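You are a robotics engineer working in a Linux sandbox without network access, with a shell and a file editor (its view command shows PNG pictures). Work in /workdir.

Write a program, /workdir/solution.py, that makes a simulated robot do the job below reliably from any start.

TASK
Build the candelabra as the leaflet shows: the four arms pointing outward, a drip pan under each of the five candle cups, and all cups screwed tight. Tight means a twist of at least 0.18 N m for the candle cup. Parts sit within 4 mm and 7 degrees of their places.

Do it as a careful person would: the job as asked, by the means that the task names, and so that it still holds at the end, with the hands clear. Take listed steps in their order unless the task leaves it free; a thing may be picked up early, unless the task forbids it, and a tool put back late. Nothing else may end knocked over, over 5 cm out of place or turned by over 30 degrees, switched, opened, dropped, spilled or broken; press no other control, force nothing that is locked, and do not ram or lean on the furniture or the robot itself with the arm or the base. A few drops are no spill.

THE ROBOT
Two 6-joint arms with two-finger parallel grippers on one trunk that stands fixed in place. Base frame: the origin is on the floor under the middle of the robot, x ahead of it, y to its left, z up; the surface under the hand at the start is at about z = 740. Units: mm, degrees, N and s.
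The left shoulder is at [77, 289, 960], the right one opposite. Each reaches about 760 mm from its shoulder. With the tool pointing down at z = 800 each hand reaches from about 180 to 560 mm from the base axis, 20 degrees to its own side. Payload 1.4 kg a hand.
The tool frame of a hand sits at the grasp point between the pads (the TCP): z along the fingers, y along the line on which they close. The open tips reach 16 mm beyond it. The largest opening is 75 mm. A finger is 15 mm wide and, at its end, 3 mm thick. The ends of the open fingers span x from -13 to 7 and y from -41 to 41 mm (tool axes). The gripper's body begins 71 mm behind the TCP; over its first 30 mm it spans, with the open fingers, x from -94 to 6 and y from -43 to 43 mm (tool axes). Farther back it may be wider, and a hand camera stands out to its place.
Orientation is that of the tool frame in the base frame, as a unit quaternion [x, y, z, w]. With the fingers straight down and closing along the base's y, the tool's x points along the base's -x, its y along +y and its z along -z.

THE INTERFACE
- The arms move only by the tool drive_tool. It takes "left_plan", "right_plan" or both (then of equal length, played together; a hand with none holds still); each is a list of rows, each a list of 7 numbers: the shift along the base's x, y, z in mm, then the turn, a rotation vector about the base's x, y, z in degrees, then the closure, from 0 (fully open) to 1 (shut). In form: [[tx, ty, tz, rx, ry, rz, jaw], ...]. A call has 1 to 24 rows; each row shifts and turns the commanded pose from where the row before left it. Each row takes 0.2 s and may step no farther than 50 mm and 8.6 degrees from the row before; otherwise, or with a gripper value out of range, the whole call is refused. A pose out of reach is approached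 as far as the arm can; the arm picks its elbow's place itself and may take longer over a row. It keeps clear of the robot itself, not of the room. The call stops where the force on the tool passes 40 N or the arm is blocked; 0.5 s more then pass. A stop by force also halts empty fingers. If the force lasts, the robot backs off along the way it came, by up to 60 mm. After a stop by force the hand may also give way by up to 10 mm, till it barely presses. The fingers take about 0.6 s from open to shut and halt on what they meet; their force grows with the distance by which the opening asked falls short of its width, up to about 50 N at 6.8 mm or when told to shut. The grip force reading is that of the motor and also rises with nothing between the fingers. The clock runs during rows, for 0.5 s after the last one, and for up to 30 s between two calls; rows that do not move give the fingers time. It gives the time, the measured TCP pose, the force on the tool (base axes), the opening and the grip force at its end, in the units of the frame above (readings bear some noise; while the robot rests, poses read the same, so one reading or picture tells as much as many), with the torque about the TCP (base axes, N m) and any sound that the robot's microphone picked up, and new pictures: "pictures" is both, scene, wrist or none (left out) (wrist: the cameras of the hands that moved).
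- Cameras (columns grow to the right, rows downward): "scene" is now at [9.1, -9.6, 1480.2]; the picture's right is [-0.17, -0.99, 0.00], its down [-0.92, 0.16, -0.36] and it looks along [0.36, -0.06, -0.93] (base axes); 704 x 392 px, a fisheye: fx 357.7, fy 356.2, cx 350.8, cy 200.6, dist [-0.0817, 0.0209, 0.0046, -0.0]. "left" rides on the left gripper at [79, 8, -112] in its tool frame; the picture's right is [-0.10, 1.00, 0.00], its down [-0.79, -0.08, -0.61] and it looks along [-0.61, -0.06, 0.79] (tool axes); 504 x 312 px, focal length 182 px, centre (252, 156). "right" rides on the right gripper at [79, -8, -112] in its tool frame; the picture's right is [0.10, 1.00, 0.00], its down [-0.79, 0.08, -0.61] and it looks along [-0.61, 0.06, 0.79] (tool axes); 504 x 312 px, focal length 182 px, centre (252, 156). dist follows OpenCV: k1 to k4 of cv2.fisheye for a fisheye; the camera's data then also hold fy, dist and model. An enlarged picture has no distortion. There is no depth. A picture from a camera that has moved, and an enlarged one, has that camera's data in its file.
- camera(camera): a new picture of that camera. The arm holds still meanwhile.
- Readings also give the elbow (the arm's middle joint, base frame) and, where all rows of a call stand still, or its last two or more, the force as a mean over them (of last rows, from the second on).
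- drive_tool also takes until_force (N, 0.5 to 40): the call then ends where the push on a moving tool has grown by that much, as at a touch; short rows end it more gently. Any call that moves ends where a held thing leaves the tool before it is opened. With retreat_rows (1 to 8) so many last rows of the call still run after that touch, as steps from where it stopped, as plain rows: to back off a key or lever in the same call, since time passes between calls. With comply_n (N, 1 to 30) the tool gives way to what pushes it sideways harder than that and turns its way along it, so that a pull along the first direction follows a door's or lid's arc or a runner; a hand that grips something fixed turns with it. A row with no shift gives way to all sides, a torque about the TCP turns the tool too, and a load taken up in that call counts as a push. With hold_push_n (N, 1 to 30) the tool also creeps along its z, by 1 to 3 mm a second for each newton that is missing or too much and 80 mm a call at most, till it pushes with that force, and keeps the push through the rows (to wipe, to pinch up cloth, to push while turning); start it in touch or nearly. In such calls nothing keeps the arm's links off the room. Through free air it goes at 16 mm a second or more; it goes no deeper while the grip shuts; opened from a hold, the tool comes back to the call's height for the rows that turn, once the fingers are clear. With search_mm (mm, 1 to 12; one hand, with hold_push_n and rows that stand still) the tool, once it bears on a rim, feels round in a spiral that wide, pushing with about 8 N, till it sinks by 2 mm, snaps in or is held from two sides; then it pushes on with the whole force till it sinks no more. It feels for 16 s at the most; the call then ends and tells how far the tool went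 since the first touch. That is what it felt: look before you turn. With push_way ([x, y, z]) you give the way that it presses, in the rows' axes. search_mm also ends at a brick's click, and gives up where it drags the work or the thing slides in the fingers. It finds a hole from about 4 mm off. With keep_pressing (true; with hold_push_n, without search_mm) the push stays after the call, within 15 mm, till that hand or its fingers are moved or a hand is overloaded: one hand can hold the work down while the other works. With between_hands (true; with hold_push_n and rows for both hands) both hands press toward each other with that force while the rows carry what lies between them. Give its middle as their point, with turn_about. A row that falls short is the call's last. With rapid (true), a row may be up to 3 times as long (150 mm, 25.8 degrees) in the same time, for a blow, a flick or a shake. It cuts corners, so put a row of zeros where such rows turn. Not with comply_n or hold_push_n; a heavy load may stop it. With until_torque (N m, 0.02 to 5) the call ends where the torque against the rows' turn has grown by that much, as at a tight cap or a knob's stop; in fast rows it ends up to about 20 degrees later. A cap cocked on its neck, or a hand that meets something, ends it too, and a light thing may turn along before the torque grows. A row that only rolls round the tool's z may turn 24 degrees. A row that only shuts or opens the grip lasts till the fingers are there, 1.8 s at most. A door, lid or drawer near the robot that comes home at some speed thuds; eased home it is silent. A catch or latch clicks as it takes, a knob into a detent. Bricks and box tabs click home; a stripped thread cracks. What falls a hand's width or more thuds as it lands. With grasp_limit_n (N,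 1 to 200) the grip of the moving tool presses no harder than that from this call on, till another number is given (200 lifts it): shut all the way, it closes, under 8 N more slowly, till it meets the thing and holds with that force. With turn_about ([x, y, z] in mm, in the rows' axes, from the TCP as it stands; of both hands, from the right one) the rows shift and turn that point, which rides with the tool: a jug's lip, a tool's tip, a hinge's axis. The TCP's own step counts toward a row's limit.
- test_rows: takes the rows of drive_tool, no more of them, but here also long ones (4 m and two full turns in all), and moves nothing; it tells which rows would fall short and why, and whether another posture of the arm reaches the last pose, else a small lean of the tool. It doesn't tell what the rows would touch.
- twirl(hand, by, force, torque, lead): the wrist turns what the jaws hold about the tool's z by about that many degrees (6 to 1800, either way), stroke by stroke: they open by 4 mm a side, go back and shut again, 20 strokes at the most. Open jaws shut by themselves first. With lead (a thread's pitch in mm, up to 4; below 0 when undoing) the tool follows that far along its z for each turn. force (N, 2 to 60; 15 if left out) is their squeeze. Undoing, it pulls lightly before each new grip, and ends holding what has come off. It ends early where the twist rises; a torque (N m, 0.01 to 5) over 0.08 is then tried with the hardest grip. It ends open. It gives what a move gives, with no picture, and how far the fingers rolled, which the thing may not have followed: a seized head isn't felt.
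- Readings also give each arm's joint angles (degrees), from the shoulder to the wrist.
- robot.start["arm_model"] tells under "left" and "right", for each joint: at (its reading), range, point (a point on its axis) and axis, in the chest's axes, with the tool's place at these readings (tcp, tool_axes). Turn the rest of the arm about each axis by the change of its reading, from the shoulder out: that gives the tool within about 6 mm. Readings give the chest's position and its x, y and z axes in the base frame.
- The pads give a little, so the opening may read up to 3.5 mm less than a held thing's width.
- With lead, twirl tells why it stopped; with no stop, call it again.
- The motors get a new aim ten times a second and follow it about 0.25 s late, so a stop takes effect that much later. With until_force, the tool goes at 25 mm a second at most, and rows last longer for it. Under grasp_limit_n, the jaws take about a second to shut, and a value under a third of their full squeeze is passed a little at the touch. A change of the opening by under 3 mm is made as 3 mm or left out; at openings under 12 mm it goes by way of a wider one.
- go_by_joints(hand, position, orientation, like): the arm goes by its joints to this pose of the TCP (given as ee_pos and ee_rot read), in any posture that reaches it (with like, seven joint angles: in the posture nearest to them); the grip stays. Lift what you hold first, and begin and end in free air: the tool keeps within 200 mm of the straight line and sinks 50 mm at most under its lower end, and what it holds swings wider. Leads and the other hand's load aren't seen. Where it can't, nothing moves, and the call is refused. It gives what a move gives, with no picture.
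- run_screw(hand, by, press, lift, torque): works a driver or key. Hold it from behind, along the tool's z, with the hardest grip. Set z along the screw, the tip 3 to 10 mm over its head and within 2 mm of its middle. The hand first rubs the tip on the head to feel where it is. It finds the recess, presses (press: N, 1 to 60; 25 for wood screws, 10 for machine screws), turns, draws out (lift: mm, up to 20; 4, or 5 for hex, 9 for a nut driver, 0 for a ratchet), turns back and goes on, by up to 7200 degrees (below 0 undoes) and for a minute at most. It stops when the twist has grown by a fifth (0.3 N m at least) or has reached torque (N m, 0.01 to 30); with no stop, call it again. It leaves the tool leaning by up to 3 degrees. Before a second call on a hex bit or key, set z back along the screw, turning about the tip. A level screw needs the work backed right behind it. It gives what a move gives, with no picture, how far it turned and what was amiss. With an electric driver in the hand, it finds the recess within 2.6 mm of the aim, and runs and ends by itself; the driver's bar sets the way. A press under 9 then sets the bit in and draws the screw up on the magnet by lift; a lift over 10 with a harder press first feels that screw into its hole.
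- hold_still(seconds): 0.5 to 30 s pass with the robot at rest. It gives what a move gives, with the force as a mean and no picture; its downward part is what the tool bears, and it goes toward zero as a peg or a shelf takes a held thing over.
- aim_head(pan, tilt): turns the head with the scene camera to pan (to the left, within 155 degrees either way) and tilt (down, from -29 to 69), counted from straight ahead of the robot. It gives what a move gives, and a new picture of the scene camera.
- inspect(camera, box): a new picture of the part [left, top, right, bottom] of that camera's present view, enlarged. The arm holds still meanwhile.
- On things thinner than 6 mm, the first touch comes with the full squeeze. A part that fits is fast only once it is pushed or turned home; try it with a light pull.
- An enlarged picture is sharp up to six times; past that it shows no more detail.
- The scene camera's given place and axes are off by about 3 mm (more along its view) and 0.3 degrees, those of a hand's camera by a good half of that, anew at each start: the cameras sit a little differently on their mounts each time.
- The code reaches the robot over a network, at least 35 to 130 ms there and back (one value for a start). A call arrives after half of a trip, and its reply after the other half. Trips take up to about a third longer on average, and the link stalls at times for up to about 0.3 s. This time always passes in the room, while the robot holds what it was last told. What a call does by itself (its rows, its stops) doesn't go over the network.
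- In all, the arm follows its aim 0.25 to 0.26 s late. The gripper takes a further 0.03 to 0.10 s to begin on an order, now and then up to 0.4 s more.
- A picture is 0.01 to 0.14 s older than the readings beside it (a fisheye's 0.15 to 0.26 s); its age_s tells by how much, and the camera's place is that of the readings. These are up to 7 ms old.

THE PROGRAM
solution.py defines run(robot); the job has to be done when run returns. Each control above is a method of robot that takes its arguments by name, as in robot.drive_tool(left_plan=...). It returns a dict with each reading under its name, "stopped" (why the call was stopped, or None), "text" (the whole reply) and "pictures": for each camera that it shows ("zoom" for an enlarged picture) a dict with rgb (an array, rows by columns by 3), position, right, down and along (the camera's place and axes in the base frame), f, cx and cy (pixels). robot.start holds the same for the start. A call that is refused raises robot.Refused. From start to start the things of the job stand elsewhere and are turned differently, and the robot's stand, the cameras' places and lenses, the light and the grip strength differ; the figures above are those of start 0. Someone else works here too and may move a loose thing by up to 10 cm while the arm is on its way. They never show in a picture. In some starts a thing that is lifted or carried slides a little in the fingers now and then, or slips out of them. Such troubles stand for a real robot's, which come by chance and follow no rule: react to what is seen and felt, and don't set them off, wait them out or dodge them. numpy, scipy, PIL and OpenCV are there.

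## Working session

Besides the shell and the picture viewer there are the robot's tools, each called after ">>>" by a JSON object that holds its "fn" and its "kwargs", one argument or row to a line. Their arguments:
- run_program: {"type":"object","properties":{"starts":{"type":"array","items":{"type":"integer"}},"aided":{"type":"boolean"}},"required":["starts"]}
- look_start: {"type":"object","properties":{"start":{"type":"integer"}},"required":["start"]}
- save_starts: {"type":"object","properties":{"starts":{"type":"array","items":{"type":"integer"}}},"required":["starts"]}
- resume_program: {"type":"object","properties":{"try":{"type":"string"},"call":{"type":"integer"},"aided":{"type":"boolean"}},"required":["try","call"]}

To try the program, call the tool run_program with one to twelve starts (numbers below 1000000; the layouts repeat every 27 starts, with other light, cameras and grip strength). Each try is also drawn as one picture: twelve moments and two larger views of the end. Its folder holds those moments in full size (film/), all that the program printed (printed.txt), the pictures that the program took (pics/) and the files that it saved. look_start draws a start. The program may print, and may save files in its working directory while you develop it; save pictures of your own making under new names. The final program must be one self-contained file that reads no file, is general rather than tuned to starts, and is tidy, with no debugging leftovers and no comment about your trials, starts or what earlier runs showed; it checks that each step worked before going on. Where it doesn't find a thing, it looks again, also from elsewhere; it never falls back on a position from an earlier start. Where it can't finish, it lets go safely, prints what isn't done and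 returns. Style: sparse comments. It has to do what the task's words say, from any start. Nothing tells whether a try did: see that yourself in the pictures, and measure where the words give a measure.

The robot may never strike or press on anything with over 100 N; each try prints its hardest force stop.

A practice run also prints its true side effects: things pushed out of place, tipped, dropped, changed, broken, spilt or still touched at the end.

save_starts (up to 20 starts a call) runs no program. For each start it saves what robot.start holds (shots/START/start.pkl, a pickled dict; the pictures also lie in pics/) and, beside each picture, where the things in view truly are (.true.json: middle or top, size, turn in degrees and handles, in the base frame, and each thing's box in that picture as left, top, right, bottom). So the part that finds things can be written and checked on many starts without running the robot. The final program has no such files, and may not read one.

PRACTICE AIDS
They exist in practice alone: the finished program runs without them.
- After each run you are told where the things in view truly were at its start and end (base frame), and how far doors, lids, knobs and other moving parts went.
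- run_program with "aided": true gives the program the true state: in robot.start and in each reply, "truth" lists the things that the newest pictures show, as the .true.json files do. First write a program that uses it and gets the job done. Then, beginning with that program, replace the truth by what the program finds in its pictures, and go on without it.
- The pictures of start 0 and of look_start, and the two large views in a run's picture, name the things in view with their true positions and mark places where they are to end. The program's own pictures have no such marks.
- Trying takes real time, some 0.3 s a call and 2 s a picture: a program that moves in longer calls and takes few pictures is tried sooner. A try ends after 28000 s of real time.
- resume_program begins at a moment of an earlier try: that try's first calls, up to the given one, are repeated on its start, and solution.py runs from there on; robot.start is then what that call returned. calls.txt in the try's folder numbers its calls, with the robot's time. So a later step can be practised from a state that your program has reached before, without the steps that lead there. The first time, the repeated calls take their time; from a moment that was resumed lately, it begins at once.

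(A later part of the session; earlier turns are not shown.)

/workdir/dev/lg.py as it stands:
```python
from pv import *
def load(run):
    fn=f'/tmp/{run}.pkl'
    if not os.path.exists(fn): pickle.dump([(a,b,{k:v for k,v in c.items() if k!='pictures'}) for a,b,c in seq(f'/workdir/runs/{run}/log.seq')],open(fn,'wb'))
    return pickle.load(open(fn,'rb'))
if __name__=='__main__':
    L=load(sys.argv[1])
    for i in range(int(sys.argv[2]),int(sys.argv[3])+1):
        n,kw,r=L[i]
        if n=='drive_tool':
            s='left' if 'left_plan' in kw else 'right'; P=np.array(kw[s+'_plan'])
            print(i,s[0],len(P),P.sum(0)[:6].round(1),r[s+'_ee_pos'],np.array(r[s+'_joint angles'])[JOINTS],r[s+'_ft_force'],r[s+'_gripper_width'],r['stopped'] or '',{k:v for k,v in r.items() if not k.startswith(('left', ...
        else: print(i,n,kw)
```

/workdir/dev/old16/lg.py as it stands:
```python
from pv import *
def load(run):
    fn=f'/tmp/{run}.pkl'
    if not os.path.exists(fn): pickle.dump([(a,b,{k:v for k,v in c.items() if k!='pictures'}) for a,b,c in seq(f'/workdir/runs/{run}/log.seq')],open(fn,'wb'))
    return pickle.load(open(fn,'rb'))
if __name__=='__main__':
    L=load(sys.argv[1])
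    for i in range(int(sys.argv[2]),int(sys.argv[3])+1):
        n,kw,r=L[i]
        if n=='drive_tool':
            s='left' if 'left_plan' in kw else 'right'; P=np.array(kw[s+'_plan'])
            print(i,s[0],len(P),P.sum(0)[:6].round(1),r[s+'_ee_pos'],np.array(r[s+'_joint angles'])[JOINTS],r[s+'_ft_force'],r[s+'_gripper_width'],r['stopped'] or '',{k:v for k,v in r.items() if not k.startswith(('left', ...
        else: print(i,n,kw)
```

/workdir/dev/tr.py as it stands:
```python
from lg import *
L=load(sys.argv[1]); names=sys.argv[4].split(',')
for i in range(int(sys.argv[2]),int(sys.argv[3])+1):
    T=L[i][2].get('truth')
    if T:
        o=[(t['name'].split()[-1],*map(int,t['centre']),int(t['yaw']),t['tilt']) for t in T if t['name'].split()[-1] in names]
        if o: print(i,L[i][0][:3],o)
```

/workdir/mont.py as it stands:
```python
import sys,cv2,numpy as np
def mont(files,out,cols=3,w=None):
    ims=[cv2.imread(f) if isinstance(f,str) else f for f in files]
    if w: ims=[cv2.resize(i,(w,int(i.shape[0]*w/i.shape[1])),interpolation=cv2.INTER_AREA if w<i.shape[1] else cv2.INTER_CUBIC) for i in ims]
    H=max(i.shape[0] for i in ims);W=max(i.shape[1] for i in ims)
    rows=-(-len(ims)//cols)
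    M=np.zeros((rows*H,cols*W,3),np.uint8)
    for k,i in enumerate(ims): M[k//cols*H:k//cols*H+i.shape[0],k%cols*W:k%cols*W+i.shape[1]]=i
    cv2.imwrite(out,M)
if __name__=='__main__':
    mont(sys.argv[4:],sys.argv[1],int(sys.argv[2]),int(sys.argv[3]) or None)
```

```bash
cd /workdir/runs/019_start10; awk '/^858 t/{c=1} c' dbg.txt | awk '/^1045 t|^1060 t/{exit} 1' | cut -c1-150 | head -150; cd /workdir/dev; python3 tr.py 019_start10 850 1300 foot,hub | awk '{k=$0; sub(/^[0-9]+ [a-z]+ /,"",k); if(k!=p) print; p=k}' | head -70
```

```text
858 t1018   measure [0.39 3.71 1.18] [ 0.31 -0.03  3.71] sd [0.25 0.35 0.2 ] F [-0.1 -0.8 -1.5] w 45.3
858 t1018 SCREW right lean 8 span 170
     travel right [316. -69. 956.]
     p 859 r 10 [317.4 -68.4 958. ] st [-0.1  0.4 -0.1] F [-1.4 -1.9 -0.1] T -0.02 w 42.2 el 89
     m 860 right arm q0.67 n13 [-1.44  0.46 -0.19] [ 0.22  0.39 -0.36] 
     m 860 right pan q0.79 n85 [0.16 0.24 1.26] [ 0.44  0.3  -0.12] 
     m 860 right cup q0.79 n82 [ 0.65 -0.12  0.85] [-0.08  0.94 -0.13] 
     m 861 left arm q0.71 n28 [-0.17  0.28 -0.09] [ 0.16  0.4  -0.3 ] 
     m 861 left pan q0.75 n65 [-0.16  0.39 -0.12] [0.08 0.   0.06] 
     m 861 left cup q0.81 n52 [ 0.27 -0.12 -1.12] [-0.51  0.28 -0.02] 
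861 t1021   measure [0.35 3.74 0.92] [0.26 0.1  3.74] sd [0.23 0.28 0.19] F [-1.4 -1.9 -0.1] w 42.2
     p 862 r 13 [317.4 -60.2 915.9] st [-0.6 -0.6  0.4] F [ 0.3  0.3 -0.4] T 0.01 w 42.2 el 96
     p 863 r 3 [317.2 -60.1 914.9] st [-0.8 -1.1  1.5] F [0.8 1.2 0.5] T 0.01 w 42.2 el 97
     m 864 right cup q0.79 n114 [ 0.23 -1.08  1.48] [0.03 0.58 0.22] 
     p 865 r 3 [316.7 -64.2 916.7] st [-0.5  1.1  0.9] F [ 0.1 -0.9 -0.4] T -0.03 w 42.2 el 97
     m 866 right cup q0.78 n115 [-1.31  1.09  0.65] [0.22 0.4  0.19] 
     p 867 r 3 [316.2 -62.8 917.1] st [ 0.3  0.9 -0. ] F [-1.  -0.4 -0.4] T -0.01 w 42.2 el 96
     m 868 right cup q0.78 n114 [-0.84  0.29  0.39] [-0.02  0.38 -0.33] 
     p 869 r 3 [318.1 -63.9 916. ] st [-0.2  1.   0.1] F [ 0.3 -0.1  0.4] T -0.02 w 42.2 el 97
     m 870 right cup q0.77 n110 [-0.37 -0.02  0.65] [-0.02  0.26 -0.39] 
     p 871 r 3 [318.7 -63.8 915.5] st [-0.5  0.3  0.7] F [ 0.7  0.  -0.5] T -0.02 w 42.2 el 97
     m 872 right cup q0.78 n114 [-0.27 -0.07  0.52] [ 0.11  0.21 -0.73] 
     p 873 r 3 [320.2 -64.7 916.5] st [-1.   0.2  0.5] F [-1.8 -1.3 -0.3] T 0.01 w 42.2 el 97
     m 874 right cup q0.82 n119 [-0.08 -0.19  0.51] [-0.04  0.22  0.42] 
     p 875 r 3 [320.8 -64.7 915.5] st [-1.   0.2  1.2] F [ 0.  -0.9 -0.7] T -0.02 w 42.2 el 97
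     m 876 right cup q0.84 n124 [-0.15  0.28  0.17] [0.04 0.12 0.04] 
     p 877 r 3 [320.8 -64.2 916.6] st [0.1 0.4 1. ] F [1.2 0.8 0.3] T -0.01 w 42.2 el 98
     m 878 right cup q0.82 n122 [-0.15  0.09  0.71] [0.21 0.14 0.18] 
     p 879 r 3 [323.3 -62.7 916.7] st [-0.6 -0.   0.6] F [-1.4 -0.6 -0.5] T -0.02 w 42.2 el 98
     m 880 right cup q0.84 n125 [ 1.23 -1.32  0.33] [-0.04  0.28  0.06] 
     p 881 r 1 [322.2 -63.3 916.5] st [-0.1 -0.1  0.2] F [1.5 0.4 0.4] T 0.0 w 42.2 el 98
     p 882 r 9 [318.1 -61.9 916.1] st [-1.1  0.3  1. ] F [2.6 2.  1.4] T 0.05 w 26.4 el 98
     p 883 r 19 [316.8 -61.3 915.3] st [ 0.2 -0.2  1.3] F [-1.2  0.3 -0.4] T 0.02 w 26.4 el 97
     p 884 r 19 [317.7 -61.4 914.7] st [-0.7 -0.2  1.5] F [1.5 2.1 0.1] T 0.05 w 26.7 el 97
     p 885 r 19 [317.2 -61.1 914.2] st [-0.2 -0.4  1.5] F [1.5 2.7 0.3] T 0.04 w 26.4 el 98
     p 886 r 19 [317.6 -61.  913.8] st [-0.6 -0.5  1.4] F [ 2.8  2.5 -0.9] T 0.04 w 26.4 el 98
     p 887 r 19 [316.4 -60.7 913.3] st [ 0.6 -0.8  1.4] F [-0.2  1.6 -0.7] T 0.05 w 26.4 el 98
     p 888 r 19 [316.7 -60.8 912.9] st [ 0.3 -0.7  1.4] F [-0.3  1.6  0.7] T 0.09 w 26.7 el 98
     p 889 r 19 [316.7 -61.2 912.3] st [ 0.3 -0.3  1.5] F [-1.6  1.6  0.5] T 0.03 w 26.4 el 98
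     p 890 r 19 [318.4 -60.6 911.8] st [-1.4 -0.9  1.5] F [1.3 2.4 0.2] T 0.19 w 26.7 el 98
     p 891 r 11 [323.  -63.3 911.9] st [-0.7 -0.4  1.2] F [1.  1.7 0.2] T 0.0 w 26.4 el 99
     p 892 r 1 [323.3 -63.3 912. ] st [-1.3 -0.3  1.3] F [0.  0.9 0.1] T 0.18 w 26.0 el 99
     p 893 r 1 [323.  -63.5 912. ] st [-1.5 -0.1  1.5] F [-2.8 -2.1 -1. ] T 0.26 w 26.4 el 98
     p 894 r 1 [323.2 -63.9 912.2] st [-2.   0.4  1.4] F [ 1.1  2.  -0.8] T 0.23 w 26.4 el 98
     p 895 r 1 [322.5 -64.4 912.1] st [-1.7  0.9  1.6] F [ 2.1  1.2 -0.5] T 0.21 w 26.0 el 98
     p 896 r 1 [322.  -65.2 911.9] st [-1.6  1.6  1.9] F [-0.1  0.   0.2] T 0.21 w 26.0 el 98
     p 897 r 1 [321.3 -65.7 911.7] st [-1.1  1.9  2. ] F [-1.2 -1.3 -0.4] T 0.21 w 26.0 el 98
     p 898 r 1 [319.7 -65.3 911.7] st [0.3 1.4 1.9] F [-1.6 -0.6  0.5] T 0.26 w 26.0 el 98
     p 899 r 1 [319.4 -66.4 912. ] st [0.4 2.2 1.6] F [ 0.   0.7 -0.4] T 0.2 w 26.4 el 98
     p 900 r 1 [318.1 -65.3 911.8] st [1.4 1.2 1.8] F [-0.2  0.2  0.4] T 0.13 w 26.4 el 97
     p 901 r 1 [317.3 -66.3 911.7] st [1.9 2.1 1.9] F [1.3 0.5 0.1] T 0.09 w 26.0 el 98
     p 902 r 1 [316.5 -66.8 911.8] st [2.4 2.4 1.8] F [-0.5  1.2  1. ] T 0.21 w 26.0 el 98
     p 903 r 1 [315.7 -66.  911.8] st [3.  1.6 1.8] F [-4.  -1.9  0.3] T 0.26 w 26.0 el 97
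     p 904 r 1 [314.5 -65.2 912. ] st [3.7 1.  1.5] F [0.  2.2 0.1] T 0.1 w 26.0 el 97
     p 905 r 1 [313.8 -65.3 911.8] st [4.2 1.2 1.7] F [ 1.1  1.9 -0.3] T 0.2 w 26.0 el 97
     p 906 r 2 [316.6 -65.  911.7] st [1.3 0.9 1.8] F [-0.6 -1.3 -0.7] T 0.03 w 40.9 el 97
     p 907 r 1 [317.9 -63.9 912.1] st [-0.2 -0.2  1.3] F [1.5 1.5 0. ] T -0.01 w 40.9 el 97
     p 908 r 1 [317.5 -63.7 912.3] st [-0.2 -0.3  1.1] F [-0.6  0.3 -1.3] T 0.01 w 40.9 el 97
     p 909 r 17 [322.7 -63.1 912.2] st [-0.4 -0.6  0.9] F [ 0.4  0.1 -0.5] T 0.01 w 40.9 el 99
909 t1108   drive True h 3.8 [0.   0.   0.18 0.26 0.23 0.21 0.21 0.21 0.26 0.2  0.13 0.09 0.21 0.26 0.1  0.2 ] [-0.01  0.01]
     p 910 r 12 [318.2 -64.9 912.3] st [-0.  -0.1  0.8] F [ 1.8  0.2 -0.1] T -0.01 w 40.9 el 98
     p 911 r 4 [315.7 -69.2 955.9] st [0.4 0.3 2.1] F [ 0.1  0.5 -0.8] T -0.03 w 40.9 el 90
     m 912 right arm q0.51 n8 [-0.16  0.76 -0.93] [ 0.09  0.09 -0.07] 
     m 912 right pan q0.25 n27 [-3.08  2.08  2.16] [-0.98 -0.34 -2.08] BAD
     m 912 right cup q0.22 n23 [-1.62  0.18  5.92] [ 0.09 -0.57 -0.42] BAD
     m 913 left arm q0.33 n13 [ 0.07 -0.01 -0.09] [ 0.36 -0.46 -0.04] BAD
     m 913 left pan q0.41 n34 [-1.34  0.65 -2.07] [-0.52 -0.74  0.06] BAD
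     m 913 left cup q0.78 n43 [-4.38  0.51 -2.  ] [-0.37 -0.56  0.18] BAD
     m 914 scene arm q0.41 n12 [-0.65  0.07 -0.1 ] [-0.09  0.07  0.33] BAD
     m 914 scene pan q0.25 n23 [-1.41  4.   -0.66] [ 0.35 -0.21 -0.5 ] BAD
     m 914 scene cup q0.22 n4 [0.62 0.07 2.83] [ 0.04 -0.35  0.04] BAD
914 t1113   measure None [0. 0. 0.] sd [0.59 0.59 2.06] F [ 0.1  0.5 -0.8] w 40.9
914 t1113 TROUBLE a cup was not tight ['screw']
     p 915 r 19 [ 241.6 -370.  1150.7] st [-1.4  0.5  1.1] F [0.5 1.5 1.5] T 0.0 w 75.0 el 94
     p 916 l 12 [ 241.2  368.8 1150.7] st [0.1 1.  0.6] F [-1.4  1.1 -2.1] T -0.01 w 75.0 el 93
     m 925 scene rack q0.96 n218 [ 0.29  0.16 -0.68] [-0.07  0.42 -0.  ] 
     m 925 scene cup q0.86 n40 [ 0.02  0.02 -0.01] [ 0.09 -0.08 -0.25] 
     m 925 scene cup q0.86 n35 [ 0.01  0.03 -0.01] [ 0.06 -0.09 -0.57] 
     m 925 scene cup q0.80 n32 [-0.04  0.01 -0.02] [-0.1  -0.04 -0.31] 
     m 925 scene foot q0.61 n45 [-1.11 -0.08  0.18] [-0.2   0.1   0.02] 
925 t1122 stock [('rack', 453, 209, 749, 1.0), ('cup', 471, 340, 757, 1.0), ('cup', 627, 51, 757, 1.0), ('cup', 640, -300, 757, 1.0), ('foot', 378, -1
925 t1122 SCREW left lean 10 span 170
     travel left [314. -58. 952.]
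     p 926 r 12 [ 327.7 -265.5  985. ] st [-0.7  1.1  1.2] F [-0.8  1.  -1.5] T -0.06 w 75.0 el 126
     p 928 l 29 [312.  -57.1 954.5] st [ 1.7  0.6 -1.7] F [0.3 0.8 0.6] T 0.02 w 41.9 el 53
     m 929 left arm q0.31 n15 [-0.17  2.6  -0.07] [ 0.5  -0.08 -0.45] BAD
     m 929 left pan q0.78 n98 [-5.01  8.06  2.93] [ 0.04  0.41 -0.34] 
     m 929 left cup q0.79 n88 [-1.57  1.62  3.74] [-0.87 -0.07 -0.12] 
     m 930 right arm q0.50 n30 [-7.03  2.37  2.76] [0.3  1.2  0.32] 
     m 930 right pan q0.82 n73 [ 0.59  3.79 -1.58] [-0.02 -0.33 -0.46] 
     m 930 right cup q0.85 n58 [ 0.79  3.39 -2.08] [ 0.53 -0.51 -0.33] 
930 t1136   measure [ 0.23 -0.15  1.26] [ 0.22  0.07 -0.15] sd [0.25 0.31 0.23] F [0.3 0.8 0.6] w 41.9
     p 931 l 13 [319.8 -52.5 910.8] st [-0.  -0.2 -0. ] F [ 1.5 -2.5  0.6] T 0.03 w 41.9 el 65
     p 932 l 3 [321.6 -58.  912.1] st [-0.5 -0.2 -0. ] F [-3.3  3.5 -1.4] T 0.0 w 41.9 el 63
     m 933 left cup q0.81 n120 [-4.33  4.79  2.57] [-0.15  0.63 -0.11] 
     p 934 l 3 [317.2 -56.9 911.6] st [ 1.4 -0.1  0.7] F [ 2.4 -1.7 -0.3] T 0.01 w 41.9 el 65
     m 935 left cup q0.78 n116 [-0.3   1.85  2.74] [-0.01  0.18 -0.05] 
     p 936 l 3 [317.7 -57.  913.2] st [1.5 0.1 0.1] F [ 1.3 -2.1 -0.3] T -0.02 w 41.9 el 65
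     m 937 left cup q0.80 n120 [-0.15  2.87  1.6 ] [-0.06  0.1  -0.6 ] 
     p 938 l 3 [316.6 -57.3 912.3] st [1.6 0.3 0.3] F [ 1.9 -0.9  0.3] T 0.03 w 41.9 el 65
     m 939 left cup q0.78 n118 [-0.55  2.76  1.87] [ 0.03  0.18 -0.6 ] 
     p 940 l 3 [317.7 -57.7 913.1] st [ 0.1  0.1 -0.4] F [-2.4  3.  -0.6] T -0.04 w 41.9 el 65
     m 941 left cup q0.78 n116 [-1.8   1.89  1.13] [0.11 0.11 0.22] 
     p 942 l 3 [315.3 -59.2 912.1] st [ 0.3  0.5 -0.1] F [-1.7  0.6 -0.3] T -0.05 w 41.9 el 65
     m 943 left cup q0.79 n116 [-0.96  1.88  2.  ] [0.24 0.04 0.16] 
     p 944 l 3 [315.3 -60.1 912.2] st [0.6 0.6 0.3] F [-2.7  3.  -0.7] T -0.01 w 41.9 el 65
     m 945 left cup q0.77 n112 [-2.37  0.53  0.91] [ 0.21  0.07 -0.32] 
     p 946 l 3 [316.  -60.2 912.6] st [ 0.4 -0.4  0.1] F [-0.2 -0.6  0.6] T -0.04 w 41.9 el 65
     m 947 left cup q0.76 n110 [-1.77  0.75  2.  ] [ 0.22  0.18 -0.1 ] 
     p 948 l 3 [317.  -62.5 912.6] st [-0.1  0.1  0.2] F [ 1.5 -1.9  0.2] T -0.02 w 41.9 el 65
     m 949 left cup q0.78 n114 [-1.3   0.02  1.47] [ 0.    0.19 -0.48] 
     p 950 l 1 [317.3 -63.1 912.7] st [-0.4  0.2 -0.1] F [ 0.   1.5 -0.3] T 0.01 w 41.9 el 64
     p 951 l 9 [315.2 -55.9 911.7] st [1.8 1.2 1.3] F [-2.5  3.4  0.3] T 0.21 w 26.4 el 66
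     p 952 l 11 [313.3 -58.2 914.2] st [ 0.6 -0.7 -0.2] F [-1.6  1.5 -0.3] T 0.09 w 26.4 el 64
     p 953 l 1 [312.9 -58.  914.1] st [ 0.9 -0.5 -0.2] F [-1.   2.3  0.8] T 0.18 w 26.4 el 64
     p 954 l 1 [312.5 -57.4 914. ] st [ 1.2 -0.8 -0.1] F [-0.2  1.2  1.1] T 0.27 w 26.0 el 64
     p 955 l 1 [312.3 -56.6 913.8] st [ 1.2 -1.3 -0. ] F [ 0.1 -1.6  2.5] T 0.21 w 26.0 el 65
     p 956 l 1 [312.5 -56.  913.6] st [ 0.8 -1.5  0.1] F [-1.1  1.9  0.2] T 0.11 w 26.0 el 65
     p 957 l 1 [312.7 -55.6 913.8] st [ 0.6 -1.7 -0.3] F [ 0.6 -0.7  1.8] T 0.15 w 26.0 el 65
     p 958 l 1 [313.  -55.6 913.9] st [ 0.3 -1.4 -0.5] F [ 0.9 -1.8  2.1] T 0.27 w 26.4 el 65
     p 959 l 1 [313.1 -54.7 913.6] st [ 0.1 -2.2 -0.4] F [ 1.2 -0.9  1.4] T 0.28 w 26.4 el 65
     p 960 l 1 [313.3 -54.4 913.2] st [-0.1 -2.2 -0.2] F [-0.2 -0.4  0.4] T 0.18 w 26.4 el 65
     p 961 l 1 [313.8 -54.5 913.2] st [-0.4 -1.6  0. ] F [ 2.8 -1.5  4.8] T 0.08 w 26.4 el 66
     p 962 l 1 [314.6 -54.7 913.5] st [-0.9 -1.  -0.1] F [ 1.6 -2.   2.8] T 0.21 w 26.0 el 66
     p 963 l 1 [315.3 -54.2 913.3] st [-1.3 -1.1  0.2] F [ 3.9 -2.7  3.8] T 0.3 w 26.0 el 66
     p 964 l 2 [314.7 -54.4 913.4] st [-0.8 -0.9  0. ] F [-1.5  1.   0.4] T 0.04 w 40.9 el 66
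     p 965 l 1 [313.9 -53.4 912.5] st [ 0.2 -1.5  1. ] F [-2.2  2.3 -0.5] T 0.03 w 40.9 el 66
     p 966 l 1 [314.3 -53.9 913.1] st [-0.2 -0.8  0.3] F [-1.2  1.1  0.3] T 0.02 w 40.9 el 66
     p 967 l 14 [313.9 -58.9 914.3] st [ 0.   0.  -0.3] F [-1.   1.4 -0.6] T -0.02 w 40.9 el 64
967 t1177   drive True h -0.0 [0.   0.   0.18 0.27 0.21 0.11 0.15 0.27 0.28 0.18 0.08 0.21 0.3 ] [0.03 0.02]
     p 968 l 12 [312.4 -53.9 913.5] st [ 0.9 -0.5  0.5] F [-0.1  0.7 -0.4] T 0.01 w 40.9 el 66
     p 969 l 4 [309.9 -51.4 957.2] st [-0.4 -0.3  1.8] F [ 0.2  1.3 -0.5] T 0.02 w 40.9 el 56
     m 970 left arm q0.29 n14 [ 0.22  0.72 -0.1 ] [ 0.31  0.05 -0.26] BAD
     m 970 left pan q0.78 n100 [-6.7   7.37  2.69] [-0.01  0.18 -0.68] BAD
     m 970 left cup q0.79 n86 [-6.55  7.34  2.86] [ 0.15 -0.06 -0.16] 
     m 971 right arm q0.50 n33 [-1.84  1.05  0.32] [ 0.24  0.48 -0.68] BAD
     m 971 right pan q0.78 n72 [-1.51  3.66 -0.57] [-0.02 -0.11 -0.54] BAD
     m 971 right cup q0.83 n57 [-1.03  4.06  0.44] [ 0.57 -0.07 -0.06] 
     m 972 scene arm q0.40 n2 [ 0.25 -0.45  0.15] [-0.    0.01  0.07] BAD
     m 972 scene pan q0.12 n8 [-0.16  0.6  -0.12] [-0.03 -0.11 -0.25] BAD
     m 972 scene cup q0.15 n13 [-0.93  2.34 -0.97] [-0.62 -0.17 -0.39] BAD
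972 t1181   measure None [-1.66  0.88  0.14] sd [0.27 0.46 0.27] F [ 0.2  1.3 -0.5] w 40.9
972 t1181 TROUBLE a cup was not tight ['screw']
     p 974 l 27 [ 235.8  373.9 1150.3] st [ 1.6 -0.4  0.7] F [ 0.8 -1.2  2.3] T -0.01 w 75.0 el 94
     p 975 r 12 [ 238.6 -366.9 1150.9] st [-1.5 -0.1  0.6] F [-0.5 -0.7 -1.6] T 0.04 w 75.0 el 94
     m 984 scene rack q0.96 n218 [ 0.34  0.19 -0.76] [-0.08  0.37 -0.  ] 
     m 984 scene cup q0.85 n40 [ 0.01  0.02 -0.01] [ 0.1  -0.08 -0.3 ] 
     m 984 scene cup q0.85 n35 [ 0.02  0.04 -0.02] [ 0.07 -0.1  -0.79] 
     m 984 scene cup q0.80 n32 [-0.01  0.   -0.03] [-0.09 -0.06 -0.42] 
     m 984 scene foot q0.61 n45 [-0.52 -0.15  0.02] [-0.15 -0.13  0.02] 
850 ins [('foot', 377, -11, 830, 129, 0), ('hub', 377, -12, 850, -49, 0)]
890 dri [('foot', 377, -11, 830, 129, 0), ('hub', 377, -12, 850, -50, 0)]
895 dri [('foot', 377, -11, 830, 129, 0), ('hub', 377, -12, 850, -51, 0)]
899 dri [('foot', 377, -11, 830, 129, 0), ('hub', 377, -12, 850, -52, 0)]
903 dri [('foot', 377, -11, 830, 129, 0), ('hub', 377, -12, 850, -53, 0)]
951 dri [('foot', 377, -11, 830, 129, 0), ('hub', 377, -12, 850, -54, 0)]
958 dri [('foot', 377, -11, 830, 129, 0), ('hub', 377, -12, 850, -55, 0)]
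964 dri [('foot', 377, -11, 830, 129, 0), ('hub', 377, -12, 850, -56, 0)]
1012 dri [('foot', 377, -11, 830, 129, 0), ('hub', 377, -12, 850, -57, 0)]
1013 dri [('foot', 377, -11, 830, 128, 0), ('hub', 377, -12, 850, -57, 0)]
1014 dri [('foot', 377, -11, 830, 128, 0), ('hub', 377, -12, 850, -58, 0)]
1015 dri [('foot', 376, -11, 830, 128, 0), ('hub', 377, -12, 850, -58, 0)]
1016 dri [('foot', 377, -11, 830, 129, 0), ('hub', 377, -12, 850, -58, 0)]
1018 dri [('foot', 377, -11, 830, 129, 0), ('hub', 377, -12, 850, -59, 0)]
1109 dri [('foot', 377, -11, 830, 128, 0), ('hub', 377, -12, 850, -59, 0)]
1122 dri [('foot', 377, -11, 830, 129, 0), ('hub', 377, -12, 850, -59, 0)]
1123 dri [('foot', 376, -11, 830, 129, 0), ('hub', 377, -11, 850, -59, 0)]
1138 dri [('foot', 376, -11, 830, 128, 0), ('hub', 377, -11, 850, -59, 0)]
1152 dri [('foot', 376, -11, 830, 129, 0), ('hub', 377, -11, 850, -59, 0)]
1168 dri [('foot', 376, -10, 830, 129, 0), ('hub', 376, -11, 850, -59, 0)]
1174 dri [('foot', 375, -9, 830, 129, 0), ('hub', 375, -9, 850, -59, 0)]
1187 dri [('foot', 263, 72, 815, 130, 25), ('hub', 255, 72, 833, -57, 25)]
1196 dri [('foot', 263, 72, 814, 130, 25), ('hub', 255, 72, 833, -57, 25)]
1210 dri [('foot', 263, 73, 814, 130, 25), ('hub', 255, 72, 833, -57, 25)]
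1211 dri [('foot', 263, 73, 814, 130, 25), ('hub', 255, 73, 833, -57, 25)]
1213 dri [('foot', 263, 73, 814, 130, 25), ('hub', 255, 73, 833, -56, 25)]
1217 dri [('foot', 262, 73, 814, 130, 25), ('hub', 255, 73, 833, -56, 25)]
1219 dri [('foot', 262, 73, 814, 130, 25), ('hub', 255, 73, 832, -56, 25)]
1225 dri [('foot', 262, 73, 814, 130, 25), ('hub', 254, 73, 832, -56, 25)]
1245 dri [('foot', 262, 74, 814, 130, 25), ('hub', 254, 74, 832, -56, 25)]
1248 dri [('foot', 262, 74, 814, 129, 25), ('hub', 254, 74, 832, -56, 25)]
1252 dri [('foot', 262, 74, 814, 129, 26), ('hub', 254, 74, 832, -55, 25)]
1254 dri [('foot', 261, 74, 813, 129, 26), ('hub', 253, 74, 832, -55, 25)]
1258 dri [('foot', 261, 74, 813, 129, 26), ('hub', 253, 74, 832, -55, 26)]
1260 dri [('foot', 261, 74, 813, 129, 26), ('hub', 252, 74, 831, -55, 26)]
1262 dri [('foot', 260, 74, 813, 129, 26), ('hub', 252, 74, 831, -54, 26)]
1267 dri [('foot', 260, 74, 813, 129, 26), ('hub', 252, 75, 831, -54, 26)]
1269 dri [('foot', 260, 75, 813, 129, 26), ('hub', 252, 75, 831, -54, 26)]
1280 dri [('foot', 260, 75, 812, 129, 26), ('hub', 252, 75, 831, -54, 26)]
1281 dri [('foot', 260, 75, 812, 129, 26), ('hub', 252, 75, 831, -53, 26)]
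1284 ins [('foot', 260, 75, 812, 129, 27), ('hub', 252, 75, 831, -53, 26)]
1285 dri [('foot', 260, 75, 812, 129, 27), ('hub', 251, 75, 831, -53, 26)]
1286 dri [('foot', 260, 75, 812, 129, 26), ('hub', 251, 75, 831, -53, 26)]
1287 dri [('foot', 260, 75, 812, 129, 26), ('hub', 251, 76, 831, -53, 26)]
1289 dri [('foot', 260, 75, 812, 129, 27), ('hub', 251, 76, 831, -53, 26)]
1290 dri [('foot', 260, 76, 812, 129, 27), ('hub', 251, 76, 830, -53, 26)]
1292 aim [('foot', 259, 76, 812, 129, 27), ('hub', 251, 76, 830, -53, 26)]
```

```bash
cd /workdir/runs/019_start3; awk '/^890 t/{c=1} c' dbg.txt | awk '/^955 t/{exit} 1' | cut -c1-250 | (head -12; echo; tail -36); cd /workdir/dev; for n in 0 2 3 8 9 10 11 15 19; do echo == $n;  python3 tr.py 019_start$n 520 1000 foot,hub | sed "s/('foot', //; s/('hub', [0-9]*, -*[0-9]*, 850,//" | awk '{k=$0; sub(/^[0-9]+ [a-z]+ /,"",k); if(k!=p) printf "%s %s; ", $1,k; p=k}' | tr -d "[](),'" | sed 's/ 830 / /g; s/ 0 / /g; s/ 0;/;/g' | cut -c1-700; echo; done
```

```text
890 t1047   measure [0.37 3.14 0.43] [0.37 0.08 3.13] sd [0.31 0.35 0.25] F [-2.  -2.3 -1.1] w 44.9
890 t1047 SCREW right lean 11 span 170
     travel right [401. -70. 957.]
     p 891 r 10 [402.1 -72.4 958.7] st [-1.5 -0.2 -1.1] F [-1.5 -1.  -1.1] T -0.06 w 42.1 el 67
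     m 892 right arm q0.63 n21 [ 1.54 -1.45  0.16] [-0.23 -0.3   0.06] 
     m 892 right pan q0.86 n92 [ 0.28 -0.54  0.19] [ 0.74  0.03 -0.04] 
     m 892 right cup q0.82 n82 [ 0.11  0.04 -0.36] [ 0.06 -0.38  0.07] 
     m 893 left arm q0.69 n12 [ 0.18  0.38 -0.49] [0.11 0.06 0.36] 
     m 893 left pan q0.70 n30 [-0.01  0.07 -0.21] [-0.03  0.04  0.01] 
     m 893 left cup q0.66 n16 [ 0.25 -0.04 -0.45] [-0.4  -0.1  -0.01] 
893 t1050   measure [0.2  3.27 0.26] [0.21 0.05 3.26] sd [0.26 0.3  0.22] F [-1.5 -1.  -1.1] w 42.1
     p 894 r 13 [403.7 -63.4 915.5] st [-1.9 -1.7 -0.3] F [2.9 2.7 0.3] T 0.01 w 42.1 el 75

== 0
520 370 -19 -81  -48; 595 370 -19 -82  -48; 603 370 -19 -82  -49; 605 370 -20 -84  -51; 

== 2
520 363 -2 -100  -129; 597 363 -2 -100  -130; 

== 3
520 364 -4 -97  -49; 584 364 -4 -97  -50; 591 364 -4 -97  -51; 593 364 -4 -98  -51; 595 364 -4 -98  -52; 599 364 -4 -98  -53; 831 364 -4 -98  -54; 834 364 -4 -97  -54; 841 364 -4 -97  -55; 922 364 -4 -97  -56; 

== 8
520 398 28 6  49; 559 398 28 5  49; 794 397 28 5  49; 962 397 28 5  48; 

== 9
520 369 27 -2  136; 547 369 27 -2  135; 553 369 27 -2  134; 557 369 27 -2  133; 778 368 27 -2  133; 782 368 27 -2  132; 822 368 27 -2  131; 864 368 27 -2  130; 945 368 27 -2  129; 988 368 27 -2  128; 

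== 10
520 377 -11 130  -45; 633 377 -11 129  -46; 638 377 -11 129  -47; 643 377 -11 129  -48; 648 377 -11 129  -49; 890 377 -11 129  -50; 895 377 -11 129  -51; 899 377 -11 129  -52; 903 377 -11 129  -53; 951 377 -11 129  -54; 958 377 -11 129  -55; 964 377 -11 129  -56; 

== 11
520 375 -71 0  40; 688 375 -71 0  39; 692 375 -71 0  38; 770 375 -71 0  37; 771 375 -71 0  38; 799 375 -71 0  37; 845 375 -71 0  38; 914 375 -71 0  37; 922 375 -71 0  36; 989 375 -71 0  35; 

== 15
520 379 12 89  127; 616 379 12 89  126; 622 379 12 89  125; 627 379 12 89  124; 816 379 11 89  124; 854 378 11 89  124; 860 378 11 89  123; 865 378 11 89  122; 904 378 11 89  123; 935 378 11 89  122; 945 378 11 89  121; 

== 19
520 384 -5 -94  -44; 833 383 -5 -94  -44; 
```

```bash
cd /workdir/runs/019_start3; awk '/^930 t/{c=1} c' dbg.txt | awk '/^955 t/{exit} 1' | cut -c1-250 | head -32; python3 /workdir/mont.py /tmp/m.png 3 504 v0933.jpg v0934.jpg v0935.jpg; cd /workdir/dev;  python3 tr.py 019_start3 930 935 cup,pan,hub | tail -1
```

```text
930 t1125   drive True h 3.3 [0.   0.   0.1  0.28 0.36] [0.   0.05]
     p 931 r 12 [402.6 -67.5 910.5] st [-0.8 -1.1  0.5] F [ 2.5  2.1 -0.2] T 0.0 w 41.0 el 76
     p 932 r 4 [400.9 -72.5 954.8] st [-1.6 -0.3  1.2] F [-0.6 -0.2 -0.5] T 0.0 w 41.0 el 68
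     m 933 right arm q0.51 n18 [ 0.24 -0.56 -1.44] [ 0.21  0.02 -0.52] 
     m 933 right pan q0.83 n92 [-2.79 -3.37  1.15] [ 0.61  0.2  -1.43] BAD
     m 933 right cup q0.79 n85 [-2.88 -3.59  0.81] [-0.    0.19 -0.57] 
     m 934 left arm q0.33 n6 [ 0.08  0.04 -0.15] [0.02 0.04 0.  ] BAD
     m 934 left pan q0.41 n17 [-0.41 -0.28  0.39] [ 0.27 -0.34  0.03] BAD
     m 934 left cup q0.33 n7 [-0.15 -0.48  2.33] [0.35 0.16 0.02] BAD
     m 935 scene arm q0.37 n16 [-0.54 -0.44 -0.34] [-0.04 -0.06  0.15] BAD
     m 935 scene pan q0.74 n68 [-2.99 -3.98 -0.2 ] [-0.09 -0.21 -0.3 ] BAD
     m 935 scene cup q0.71 n37 [-1.54 -3.88  2.15] [ 0.05 -0.14 -0.12] 
935 t1129   measure [ 2.23 -2.2   0.71] [-1.34 -1.76 -2.21] sd [0.38 0.36 0.61] F [-0.6 -0.2 -0.5] w 41.0
935 t1129 TROUBLE a cup was not tight ['screw']
     p 936 r 21 [ 240.2 -369.9 1151.3] st [-2.2  0.2  0.2] F [ 0.  -0.7 -0.9] T 0.05 w 74.9 el 94
     p 937 l 12 [ 238.8  370.7 1153.1] st [-1.7 -0.6 -0.5] F [-0.2 -0.5  0.5] T -0.03 w 74.9 el 94
     m 946 scene rack q0.96 n236 [ 0.24  0.23 -0.46] [0.03 0.06 0.13] 
     m 946 scene cup q0.89 n49 [-0.54  0.59  0.18] [ 0.01  0.02 -0.72] 
     m 946 scene cup q0.86 n50 [ 0.03 -0.02 -0.01] [-0.07 -0.12 -0.02] 
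     m 946 scene foot q0.63 n44 [ 0.47  0.28 -0.33] [ 0.03 -0.3  -0.1 ] 
946 t1139 stock [('rack', 348, 262, 749, 1.0), ('cup', 250, -98, 757, 1.0), ('cup', 257, -245, 756, 1.0), ('foot', 362, -2, 830, 1.0)]
946 t1139 TROUBLE no hand could turn a cup ['screw', 'stroke', 'stroke']
     m 955 scene rack q0.96 n236 [ 0.15  0.16 -0.32] [0.03 0.08 0.11] 
     m 955 scene cup q0.89 n48 [-0.08  0.04  0.19] [-0.01  0.02 -0.68] 
     m 955 scene cup q0.86 n50 [0.   0.01 0.03] [-0.06 -0.07  0.03] 
     m 955 scene foot q0.63 n45 [ 0.13  0.14 -0.25] [-0.03 -0.19 -0.04] 
935 ins [('hub', 364, -4, 850, -56, 0), ('pan', 403, -71, 885, -140, 0), ('pan', 428, 38, 886, 19, 1), ('pan', 365, -4, 913, -179, 0), ('pan', 323, 61, 886, -156, 1), ('pan', 299, -44, 886, 118, 0), ('cup', 258, -247, 756, 80, 0), ('cup', 299, -44, 901, -75, 0)]
```

View /tmp/m.png

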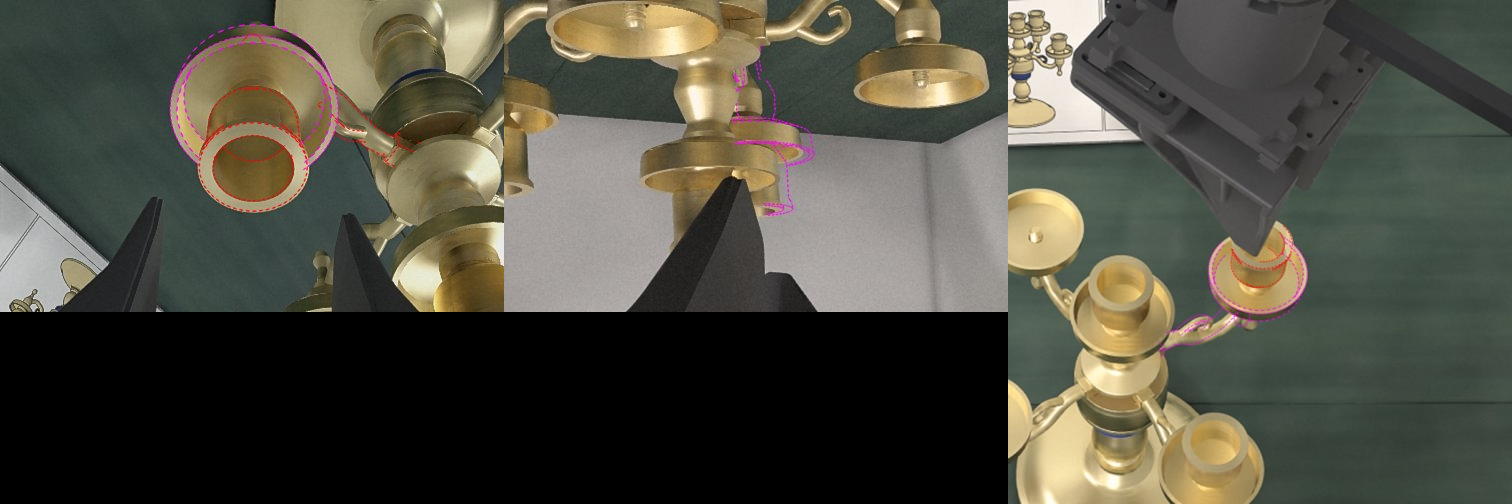

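```bash
cd /workdir/runs/019_start0; awk '/^6[2-3][0-9] t.*INSERT/{c=1} c' dbg.txt | awk '/^657 t.*TROUBLE/{exit} 1' | cut -c1-150 | tail -36; python3 /workdir/mont.py /tmp/m.png 3 504 v0655.jpg v0656.jpg v0657.jpg ../019_start9/v099[123].jpg ../019_start11/v10{48,49,50}.jpg; cd /workdir/runs/019_start9;  awk '/^993 t.*TROUBLE/{exit} 1' dbg.txt | cut -c1-150 | tail -30;  cd /workdir/runs/019_start11;  awk '/^1050 t.*TROUBLE/{exit} 1' dbg.txt | cut -c1-150 | tail -30
```

```text
     m 635 right arm q0.55 n18 [ 0.11  1.7  -0.04] [ 0.92 -0.56 -0.52] 
     m 635 right pan q0.74 n94 [ 0.06  0.06 -0.06] [-0.02 -0.09  1.  ] 
     m 636 left arm q0.80 n82 [ 0.88 -0.02  1.16] [-1.59  2.3   0.54] BAD
     m 636 left pan q0.79 n37 [ 1.1   0.86 -1.19] [ 0.04 -0.1  -0.16] 
     m 637 scene arm q0.67 n4 [ 0.06 -0.87 -0.01] [-0.09 -0.15  0.18] 
     m 637 scene pan q0.79 n31 [-0.71  0.03 -0.45] [-0.04 -0.35  0.36] 
637 t690   measure [ 0.66 16.12  0.21] [ 0.13 -0.8  16.12] sd [0.27 0.28 0.25] F [1.4 0.8 0.5] w 46.4
     p 638 r 1 [314.1 -72.7 912.1] st [-1.5  1.1  0.2] F [-0.6 -0.9 -0.1] T -0.05 w 46.4 el 106 off [ 0.54 -0.73 15.87]
     p 639 r 1 [312.7 -72.1 910.7] st [-1.   0.7 -0.8] F [ 0.6  0.1 -0.3] T 0.0 w 46.4 el 107 off [-0.86 -0.11 14.44]
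     p 640 r 1 [313.5 -71.4 909.6] st [-1.4 -0.3 -0.5] F [ 1.5  0.9 -0.2] T -0.04 w 46.4 el 107 off [ 0.06  0.54 13.32]
     p 641 r 1 [313.9 -72.1 909.8] st [-2.2 -0.7 -0.5] F [ 0.2 -0.2 -0.7] T 0.08 w 46.4 el 107 off [ 0.4  -0.01 13.55]
     p 642 r 1 [313.8 -72.1 909.7] st [-2.9 -1.1 -0.4] F [ 1.9  0.7 -0.3] T 0.02 w 46.4 el 107 off [ 0.36 -0.03 13.45]
     p 643 r 1 [313.9 -71.5 906.5] st [-3.  -1.6  0.2] F [-1.1 -1.1 -1.6] T 0.01 w 46.4 el 107 off [ 0.37  0.39 10.24]
     p 644 r 1 [314.1 -71.4 905.2] st [-3.2 -1.7 -1. ] F [1.1 0.8 0.4] T 0.03 w 46.4 el 107 off [0.56 0.53 8.94]
     p 645 r 1 [314.  -71.2 902.9] st [-3.  -1.9 -1.2] F [ 0.6 -0.4  0.2] T 0.01 w 46.4 el 108 off [0.37 0.75 6.64]
     p 646 r 1 [314.  -71.3 900.7] st [-3.  -1.8 -0.9] F [0.7 0.8 0.3] T 0.01 w 46.4 el 108 off [0.39 0.65 4.41]
     m 647 right arm q0.58 n14 [0.18 0.55 0.39] [0.63 0.42 0.12] 
     m 647 right pan q0.75 n99 [-0.29 -0.4   0.46] [-0.05 -0.02  0.47] 
     m 648 left arm q0.79 n71 [0.6  0.08 1.05] [-1.44  2.26  0.35] BAD
     m 648 left pan q0.75 n32 [ 0.8  -0.17  0.34] [ 0.58  0.28 -0.1 ] 
     m 649 scene arm q0.00 n0 [0. 0. 0.] [0. 0. 0.] BAD
     m 649 scene pan q0.81 n28 [ 0.26  0.37 -0.01] [ 0.17 -0.15 -0.12] 
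649 t698   measure [0.78 4.42 0.32] [0.42 0.38 4.45] sd [0.27 0.26 0.25] F [0.7 0.8 0.3] w 46.4
     p 650 r 1 [314.  -71.7 899. ] st [-2.9 -1.7 -1.7] F [ 1.  -0.2  2. ] T -0.04 w 46.4 el 108 off [0.33 0.29 2.75]
     p 651 r 1 [314.2 -71.6 897.6] st [-3.2 -1.8 -2.8] F [0.3 0.1 8.6] T 0.0 w 46.4 el 109 off [0.68 0.37 1.41]
     p 652 r 1 [314.8 -71.9 898.1] st [-3.5 -1.5 -2.4] F [0.5 0.7 5.5] T -0.01 w 46.4 el 109 off [1.22 0.1  1.92]
652 t701   inserted [1.29 1.88 0.47] [0.5 0.7 5.5]
     p 653 r 2 [313.  -73.3 895.9] st [-1.7 -0.1 -0.2] F [0.  0.4 0.1] T 0.0 w 64.4 el 109
     p 654 r 3 [313.1 -73.9 935.3] st [-1.8  0.5  0.6] F [ 0.3 -0.9 -1.5] T 0.04 w 64.4 el 102
     m 655 right arm q0.51 n16 [0.19 0.1  0.14] [-0.39  0.27  0.5 ] 
     m 655 right pan q0.77 n111 [ 0.27 -0.28  3.3 ] [-2.44  1.93 -0.36] 
     m 656 left arm q0.76 n68 [0.49 0.03 0.81] [-1.45  1.91  0.09] BAD
     m 656 left pan q0.73 n75 [ 0.82  0.03 -0.64] [-0.14  0.54  0.26] 
     m 657 scene arm q0.59 n1 [-0.09 -0.16 -0.  ] [-0.06  0.02  0.02] BAD
     m 657 scene pan q0.72 n40 [-0.11  0.52 -0.03] [-0.12 -0.19  0.34] 
657 t703   measure [0.59 2.54 2.86] [0.47 0.15 2.57] sd [0.22 0.21 0.23] F [ 0.3 -0.9 -1.5] w 64.4
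     p 977 r 1 [315.2  75.1 925.7] st [2.2 3.2 2.9] F [-0.8 -1.1 -0.2] T -0.02 w 26.1 el 111 off [0.66 0.06 9.42]
     p 978 r 1 [314.5  74.9 925.6] st [2.3 3.6 2.5] F [-0.7 -1.4 -0.4] T 0.0 w 26.1 el 110 off [-0.17 -0.28  9.29]
     p 979 r 1 [313.7  75.2 922.9] st [3.  3.2 2.8] F [0.5 1.  0.4] T 0.0 w 26.1 el 111 off [-1.02 -0.01  6.53]
     p 980 r 1 [313.1  75.1 920.2] st [3.7 3.4 2.9] F [0.4 0.4 1.2] T 0.01 w 26.1 el 111 off [-1.72 -0.2   3.88]
     p 981 r 1 [313.3  75.3 919.9] st [3.4 3.1 2. ] F [-0.9 -1.4  2.3] T -0.02 w 26.1 el 111 off [-1.43  0.07  3.51]
     m 982 right pan q0.74 n61 [-1.67  0.47 -0.78] [-0.22 -0.42  0.  ] 
     m 982 right arm q0.63 n27 [-0.23 -0.09  0.33] [0.06 0.27 0.11] 
     m 982 right cup q0.69 n36 [0.02 0.3  0.03] [ 0.82  0.09 -0.46] 
     m 983 left pan q0.76 n66 [ 0.07 -0.21 -0.5 ] [-0.24  0.04  0.05] 
     m 983 left arm q0.71 n29 [-0.    0.38 -0.21] [0.02 0.21 0.44] 
     m 983 left cup q0.75 n37 [ 0.04 -0.2  -0.05] [0.47 0.23 0.43] 
983 t1211   measure [0.1  4.22 0.87] [ 0.04 -0.03  4.22] sd [0.24 0.44 0.18] F [-0.9 -1.4  2.3] w 26.1
     p 984 r 1 [315.8  75.4 919.6] st [2.5 2.8 0.3] F [-1.4 -1.3  2.4] T -0.05 w 26.1 el 111 off [1.   0.52 3.38]
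     p 985 r 1 [316.2  76.7 918.9] st [ 2.2  1.6 -1.7] F [-0.9 -1.1  5.4] T -0.02 w 26.1 el 112 off [1.53 1.92 2.85]
     p 986 r 1 [316.6  77.8 918.4] st [ 1.8  0.5 -3.4] F [-2.  -3.4  7.5] T 0.0 w 26.1 el 112 off [2.15 3.18 2.4 ]
     p 987 r 1 [316.9  78.6 919.2] st [3.  2.2 0.5] F [-1.  -3.2  2.4] T -0.04 w 26.1 el 111 off [2.26 3.76 3.03]
987 t1214   inserted [4.35 3.07 1.23] [-1.  -3.2  2.4]
     p 988 r 6 [313.9  84.2 920.8] st [ 1.4  0.9 -0.9] F [-1.2 -2.6  2.4] T 0.07 w 26.1 el 102
     p 989 r 2 [314.3  84.2 920.3] st [ 1.   0.9 -0.3] F [-0.5 -1.7  0.6] T 0.04 w 45.2 el 102
     p 990 r 3 [313.5  82.9 949.4] st [1.7 2.  3.1] F [-0.2  0.  -0.3] T 0.03 w 45.2 el 96
     m 991 right pan q0.83 n65 [4.68 2.02 2.38] [-0.47 -0.03 -0.27] 
     m 991 right arm q0.71 n54 [-0.58 -0.77 -0.82] [ 1.16  0.57 -2.66] 
     m 991 right cup q0.78 n53 [ 2.71  1.1  -1.19] [ 0.02  0.11 -0.14] 
     m 992 left pan q0.37 n33 [ 1.07  0.67 -1.03] [-0.77 -0.14  0.02] BAD
     m 992 left arm q0.21 n8 [-0.41 -0.1   0.09] [-0.1  -0.09 -0.05] BAD
     m 992 left cup q0.77 n49 [ 4.04  1.65 -0.99] [-0.06  0.46 -0.47] 
     m 993 scene pan q0.00 n0 [0. 0. 0.] [0. 0. 0.] BAD
     m 993 scene arm q0.00 n0 [0. 0. 0.] [0. 0. 0.] BAD
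     m 993 scene cup q0.00 n0 [0. 0. 0.] [0. 0. 0.] BAD
993 t1218   measure [3.9  2.64 0.39] [3.67 1.36 2.62] sd [0.26 0.31 0.2 ] F [-0.2  0.  -0.3] w 45.2
     p 1034 r 1 [ 419.9 -139.4  921.5] st [0.5 0.4 4. ] F [-0.2 -0.1 -1.9] T 0.06 w 26.0 el 130 off [ 0.45  0.82 10.16]
     p 1035 r 1 [ 419.9 -140.5  920.9] st [0.2 0.5 3.2] F [ 0.7  0.2 -1. ] T 0.0 w 26.0 el 130 off [ 0.38 -0.2   9.6 ]
     p 1036 r 1 [ 419.2 -140.7  917.9] st [0.9 0.7 3.7] F [-2.2  0.2 -0.9] T -0.02 w 26.0 el 131 off [-0.44 -0.42  6.58]
     p 1037 r 1 [ 418.7 -140.7  915.2] st [1.4 0.7 3.9] F [0.8 0.5 0.2] T -0.02 w 26.0 el 131 off [-0.91 -0.43  3.87]
     p 1038 r 1 [ 419.  -140.9  914.9] st [1.1 0.9 2.9] F [0.3 0.6 2.7] T 0.03 w 26.0 el 131 off [-0.62 -0.62  3.56]
     m 1039 right arm q0.64 n54 [ 0.3   0.44 -1.12] [ 0.2  -0.28 -0.28] 
     m 1039 right pan q0.72 n56 [ 0.06 -0.51  0.19] [ 0.06 -0.06 -0.1 ] 
     m 1039 right cup q0.75 n16 [1.3  1.68 0.51] [ 0.46  0.03 -0.16] 
     m 1040 left arm q0.69 n12 [-0.45 -0.18  0.01] [ 0.14 -0.02  0.12] 
     m 1040 left pan q0.68 n30 [ 0.01  0.22 -0.33] [-0.19 -0.01 -0.06] 
     m 1040 left cup q0.75 n17 [-0.52 -0.48 -0.87] [-1.52 -0.72 -0.11] 
1040 t1244   measure [0.65 4.21 1.36] [-0.12 -0.7   4.2 ] sd [0.32 0.57 0.2 ] F [0.3 0.6 2.7] w 26.0
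     p 1041 r 1 [ 418.5 -139.5  915.2] st [1.2 0.  0.8] F [-0.2 -1.4  3.9] T 0.05 w 26.0 el 131 off [-0.19  0.42  3.95]
     p 1042 r 1 [ 418.6 -138.6  914.7] st [ 1.  -0.9 -1.2] F [-1.2 -2.3  5.2] T 0.02 w 26.0 el 132 off [-0.1   1.59  3.55]
     p 1043 r 1 [ 419.4 -138.1  914.4] st [ 0.2 -1.4 -3.3] F [-1.6 -2.4  6.5] T -0.02 w 26.0 el 132 off [0.76 2.3  3.26]
     p 1044 r 1 [ 420.  -137.4  915.3] st [0.6 0.2 0.9] F [-3.  -2.1  0.9] T 0.03 w 26.0 el 131 off [1.32 2.81 4.13]
1044 t1248   inserted [3.16 4.08 0.83] [-3.  -2.1  0.9]
     p 1045 r 7 [ 418.4 -131.6  915.6] st [-1.  -1.2 -0. ] F [-2.1 -0.2  0.7] T 0.04 w 26.0 el 145
     p 1046 r 2 [ 417.5 -132.7  914.7] st [-0.1 -0.1  0.9] F [-0.1 -1.1  0.5] T 0.0 w 45.0 el 145
     p 1047 r 3 [ 417.4 -132.8  945.5] st [0.1 0.1 3.1] F [-1.2 -0.8 -0.7] T 0.01 w 45.0 el 141
     m 1048 right arm q0.70 n68 [3.35 2.21 0.23] [-0.24 -0.57  0.94] 
     m 1048 right pan q0.71 n58 [1.4  0.85 0.27] [-0.12  0.89 -0.2 ] 
     m 1048 right cup q0.81 n47 [ 2.    1.17 -0.29] [-0.39  1.03  0.41] 
     m 1049 left arm q0.45 n8 [-0.02 -0.17  0.28] [ 0.08 -0.29  0.23] BAD
     m 1049 left pan q0.46 n20 [0.39 0.2  0.04] [-0.27 -0.3  -0.05] BAD
     m 1049 left cup q0.74 n25 [ 3.83  1.47 -0.34] [-0.18 -0.82  0.06] 
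     m 1050 scene arm q0.64 n17 [2.15 0.5  0.91] [ 0.23 -0.61  0.66] 
     m 1050 scene pan q0.80 n23 [2.23 0.3  1.09] [0.05 0.25 0.39] 
     m 1050 scene cup q0.00 n0 [0. 0. 0.] [0. 0. 0.] BAD
1050 t1253   measure [3.1  3.5  0.68] [2.79 1.32 3.5 ] sd [0.34 0.32 0.18] F [-1.2 -0.8 -0.7] w 45.0
```

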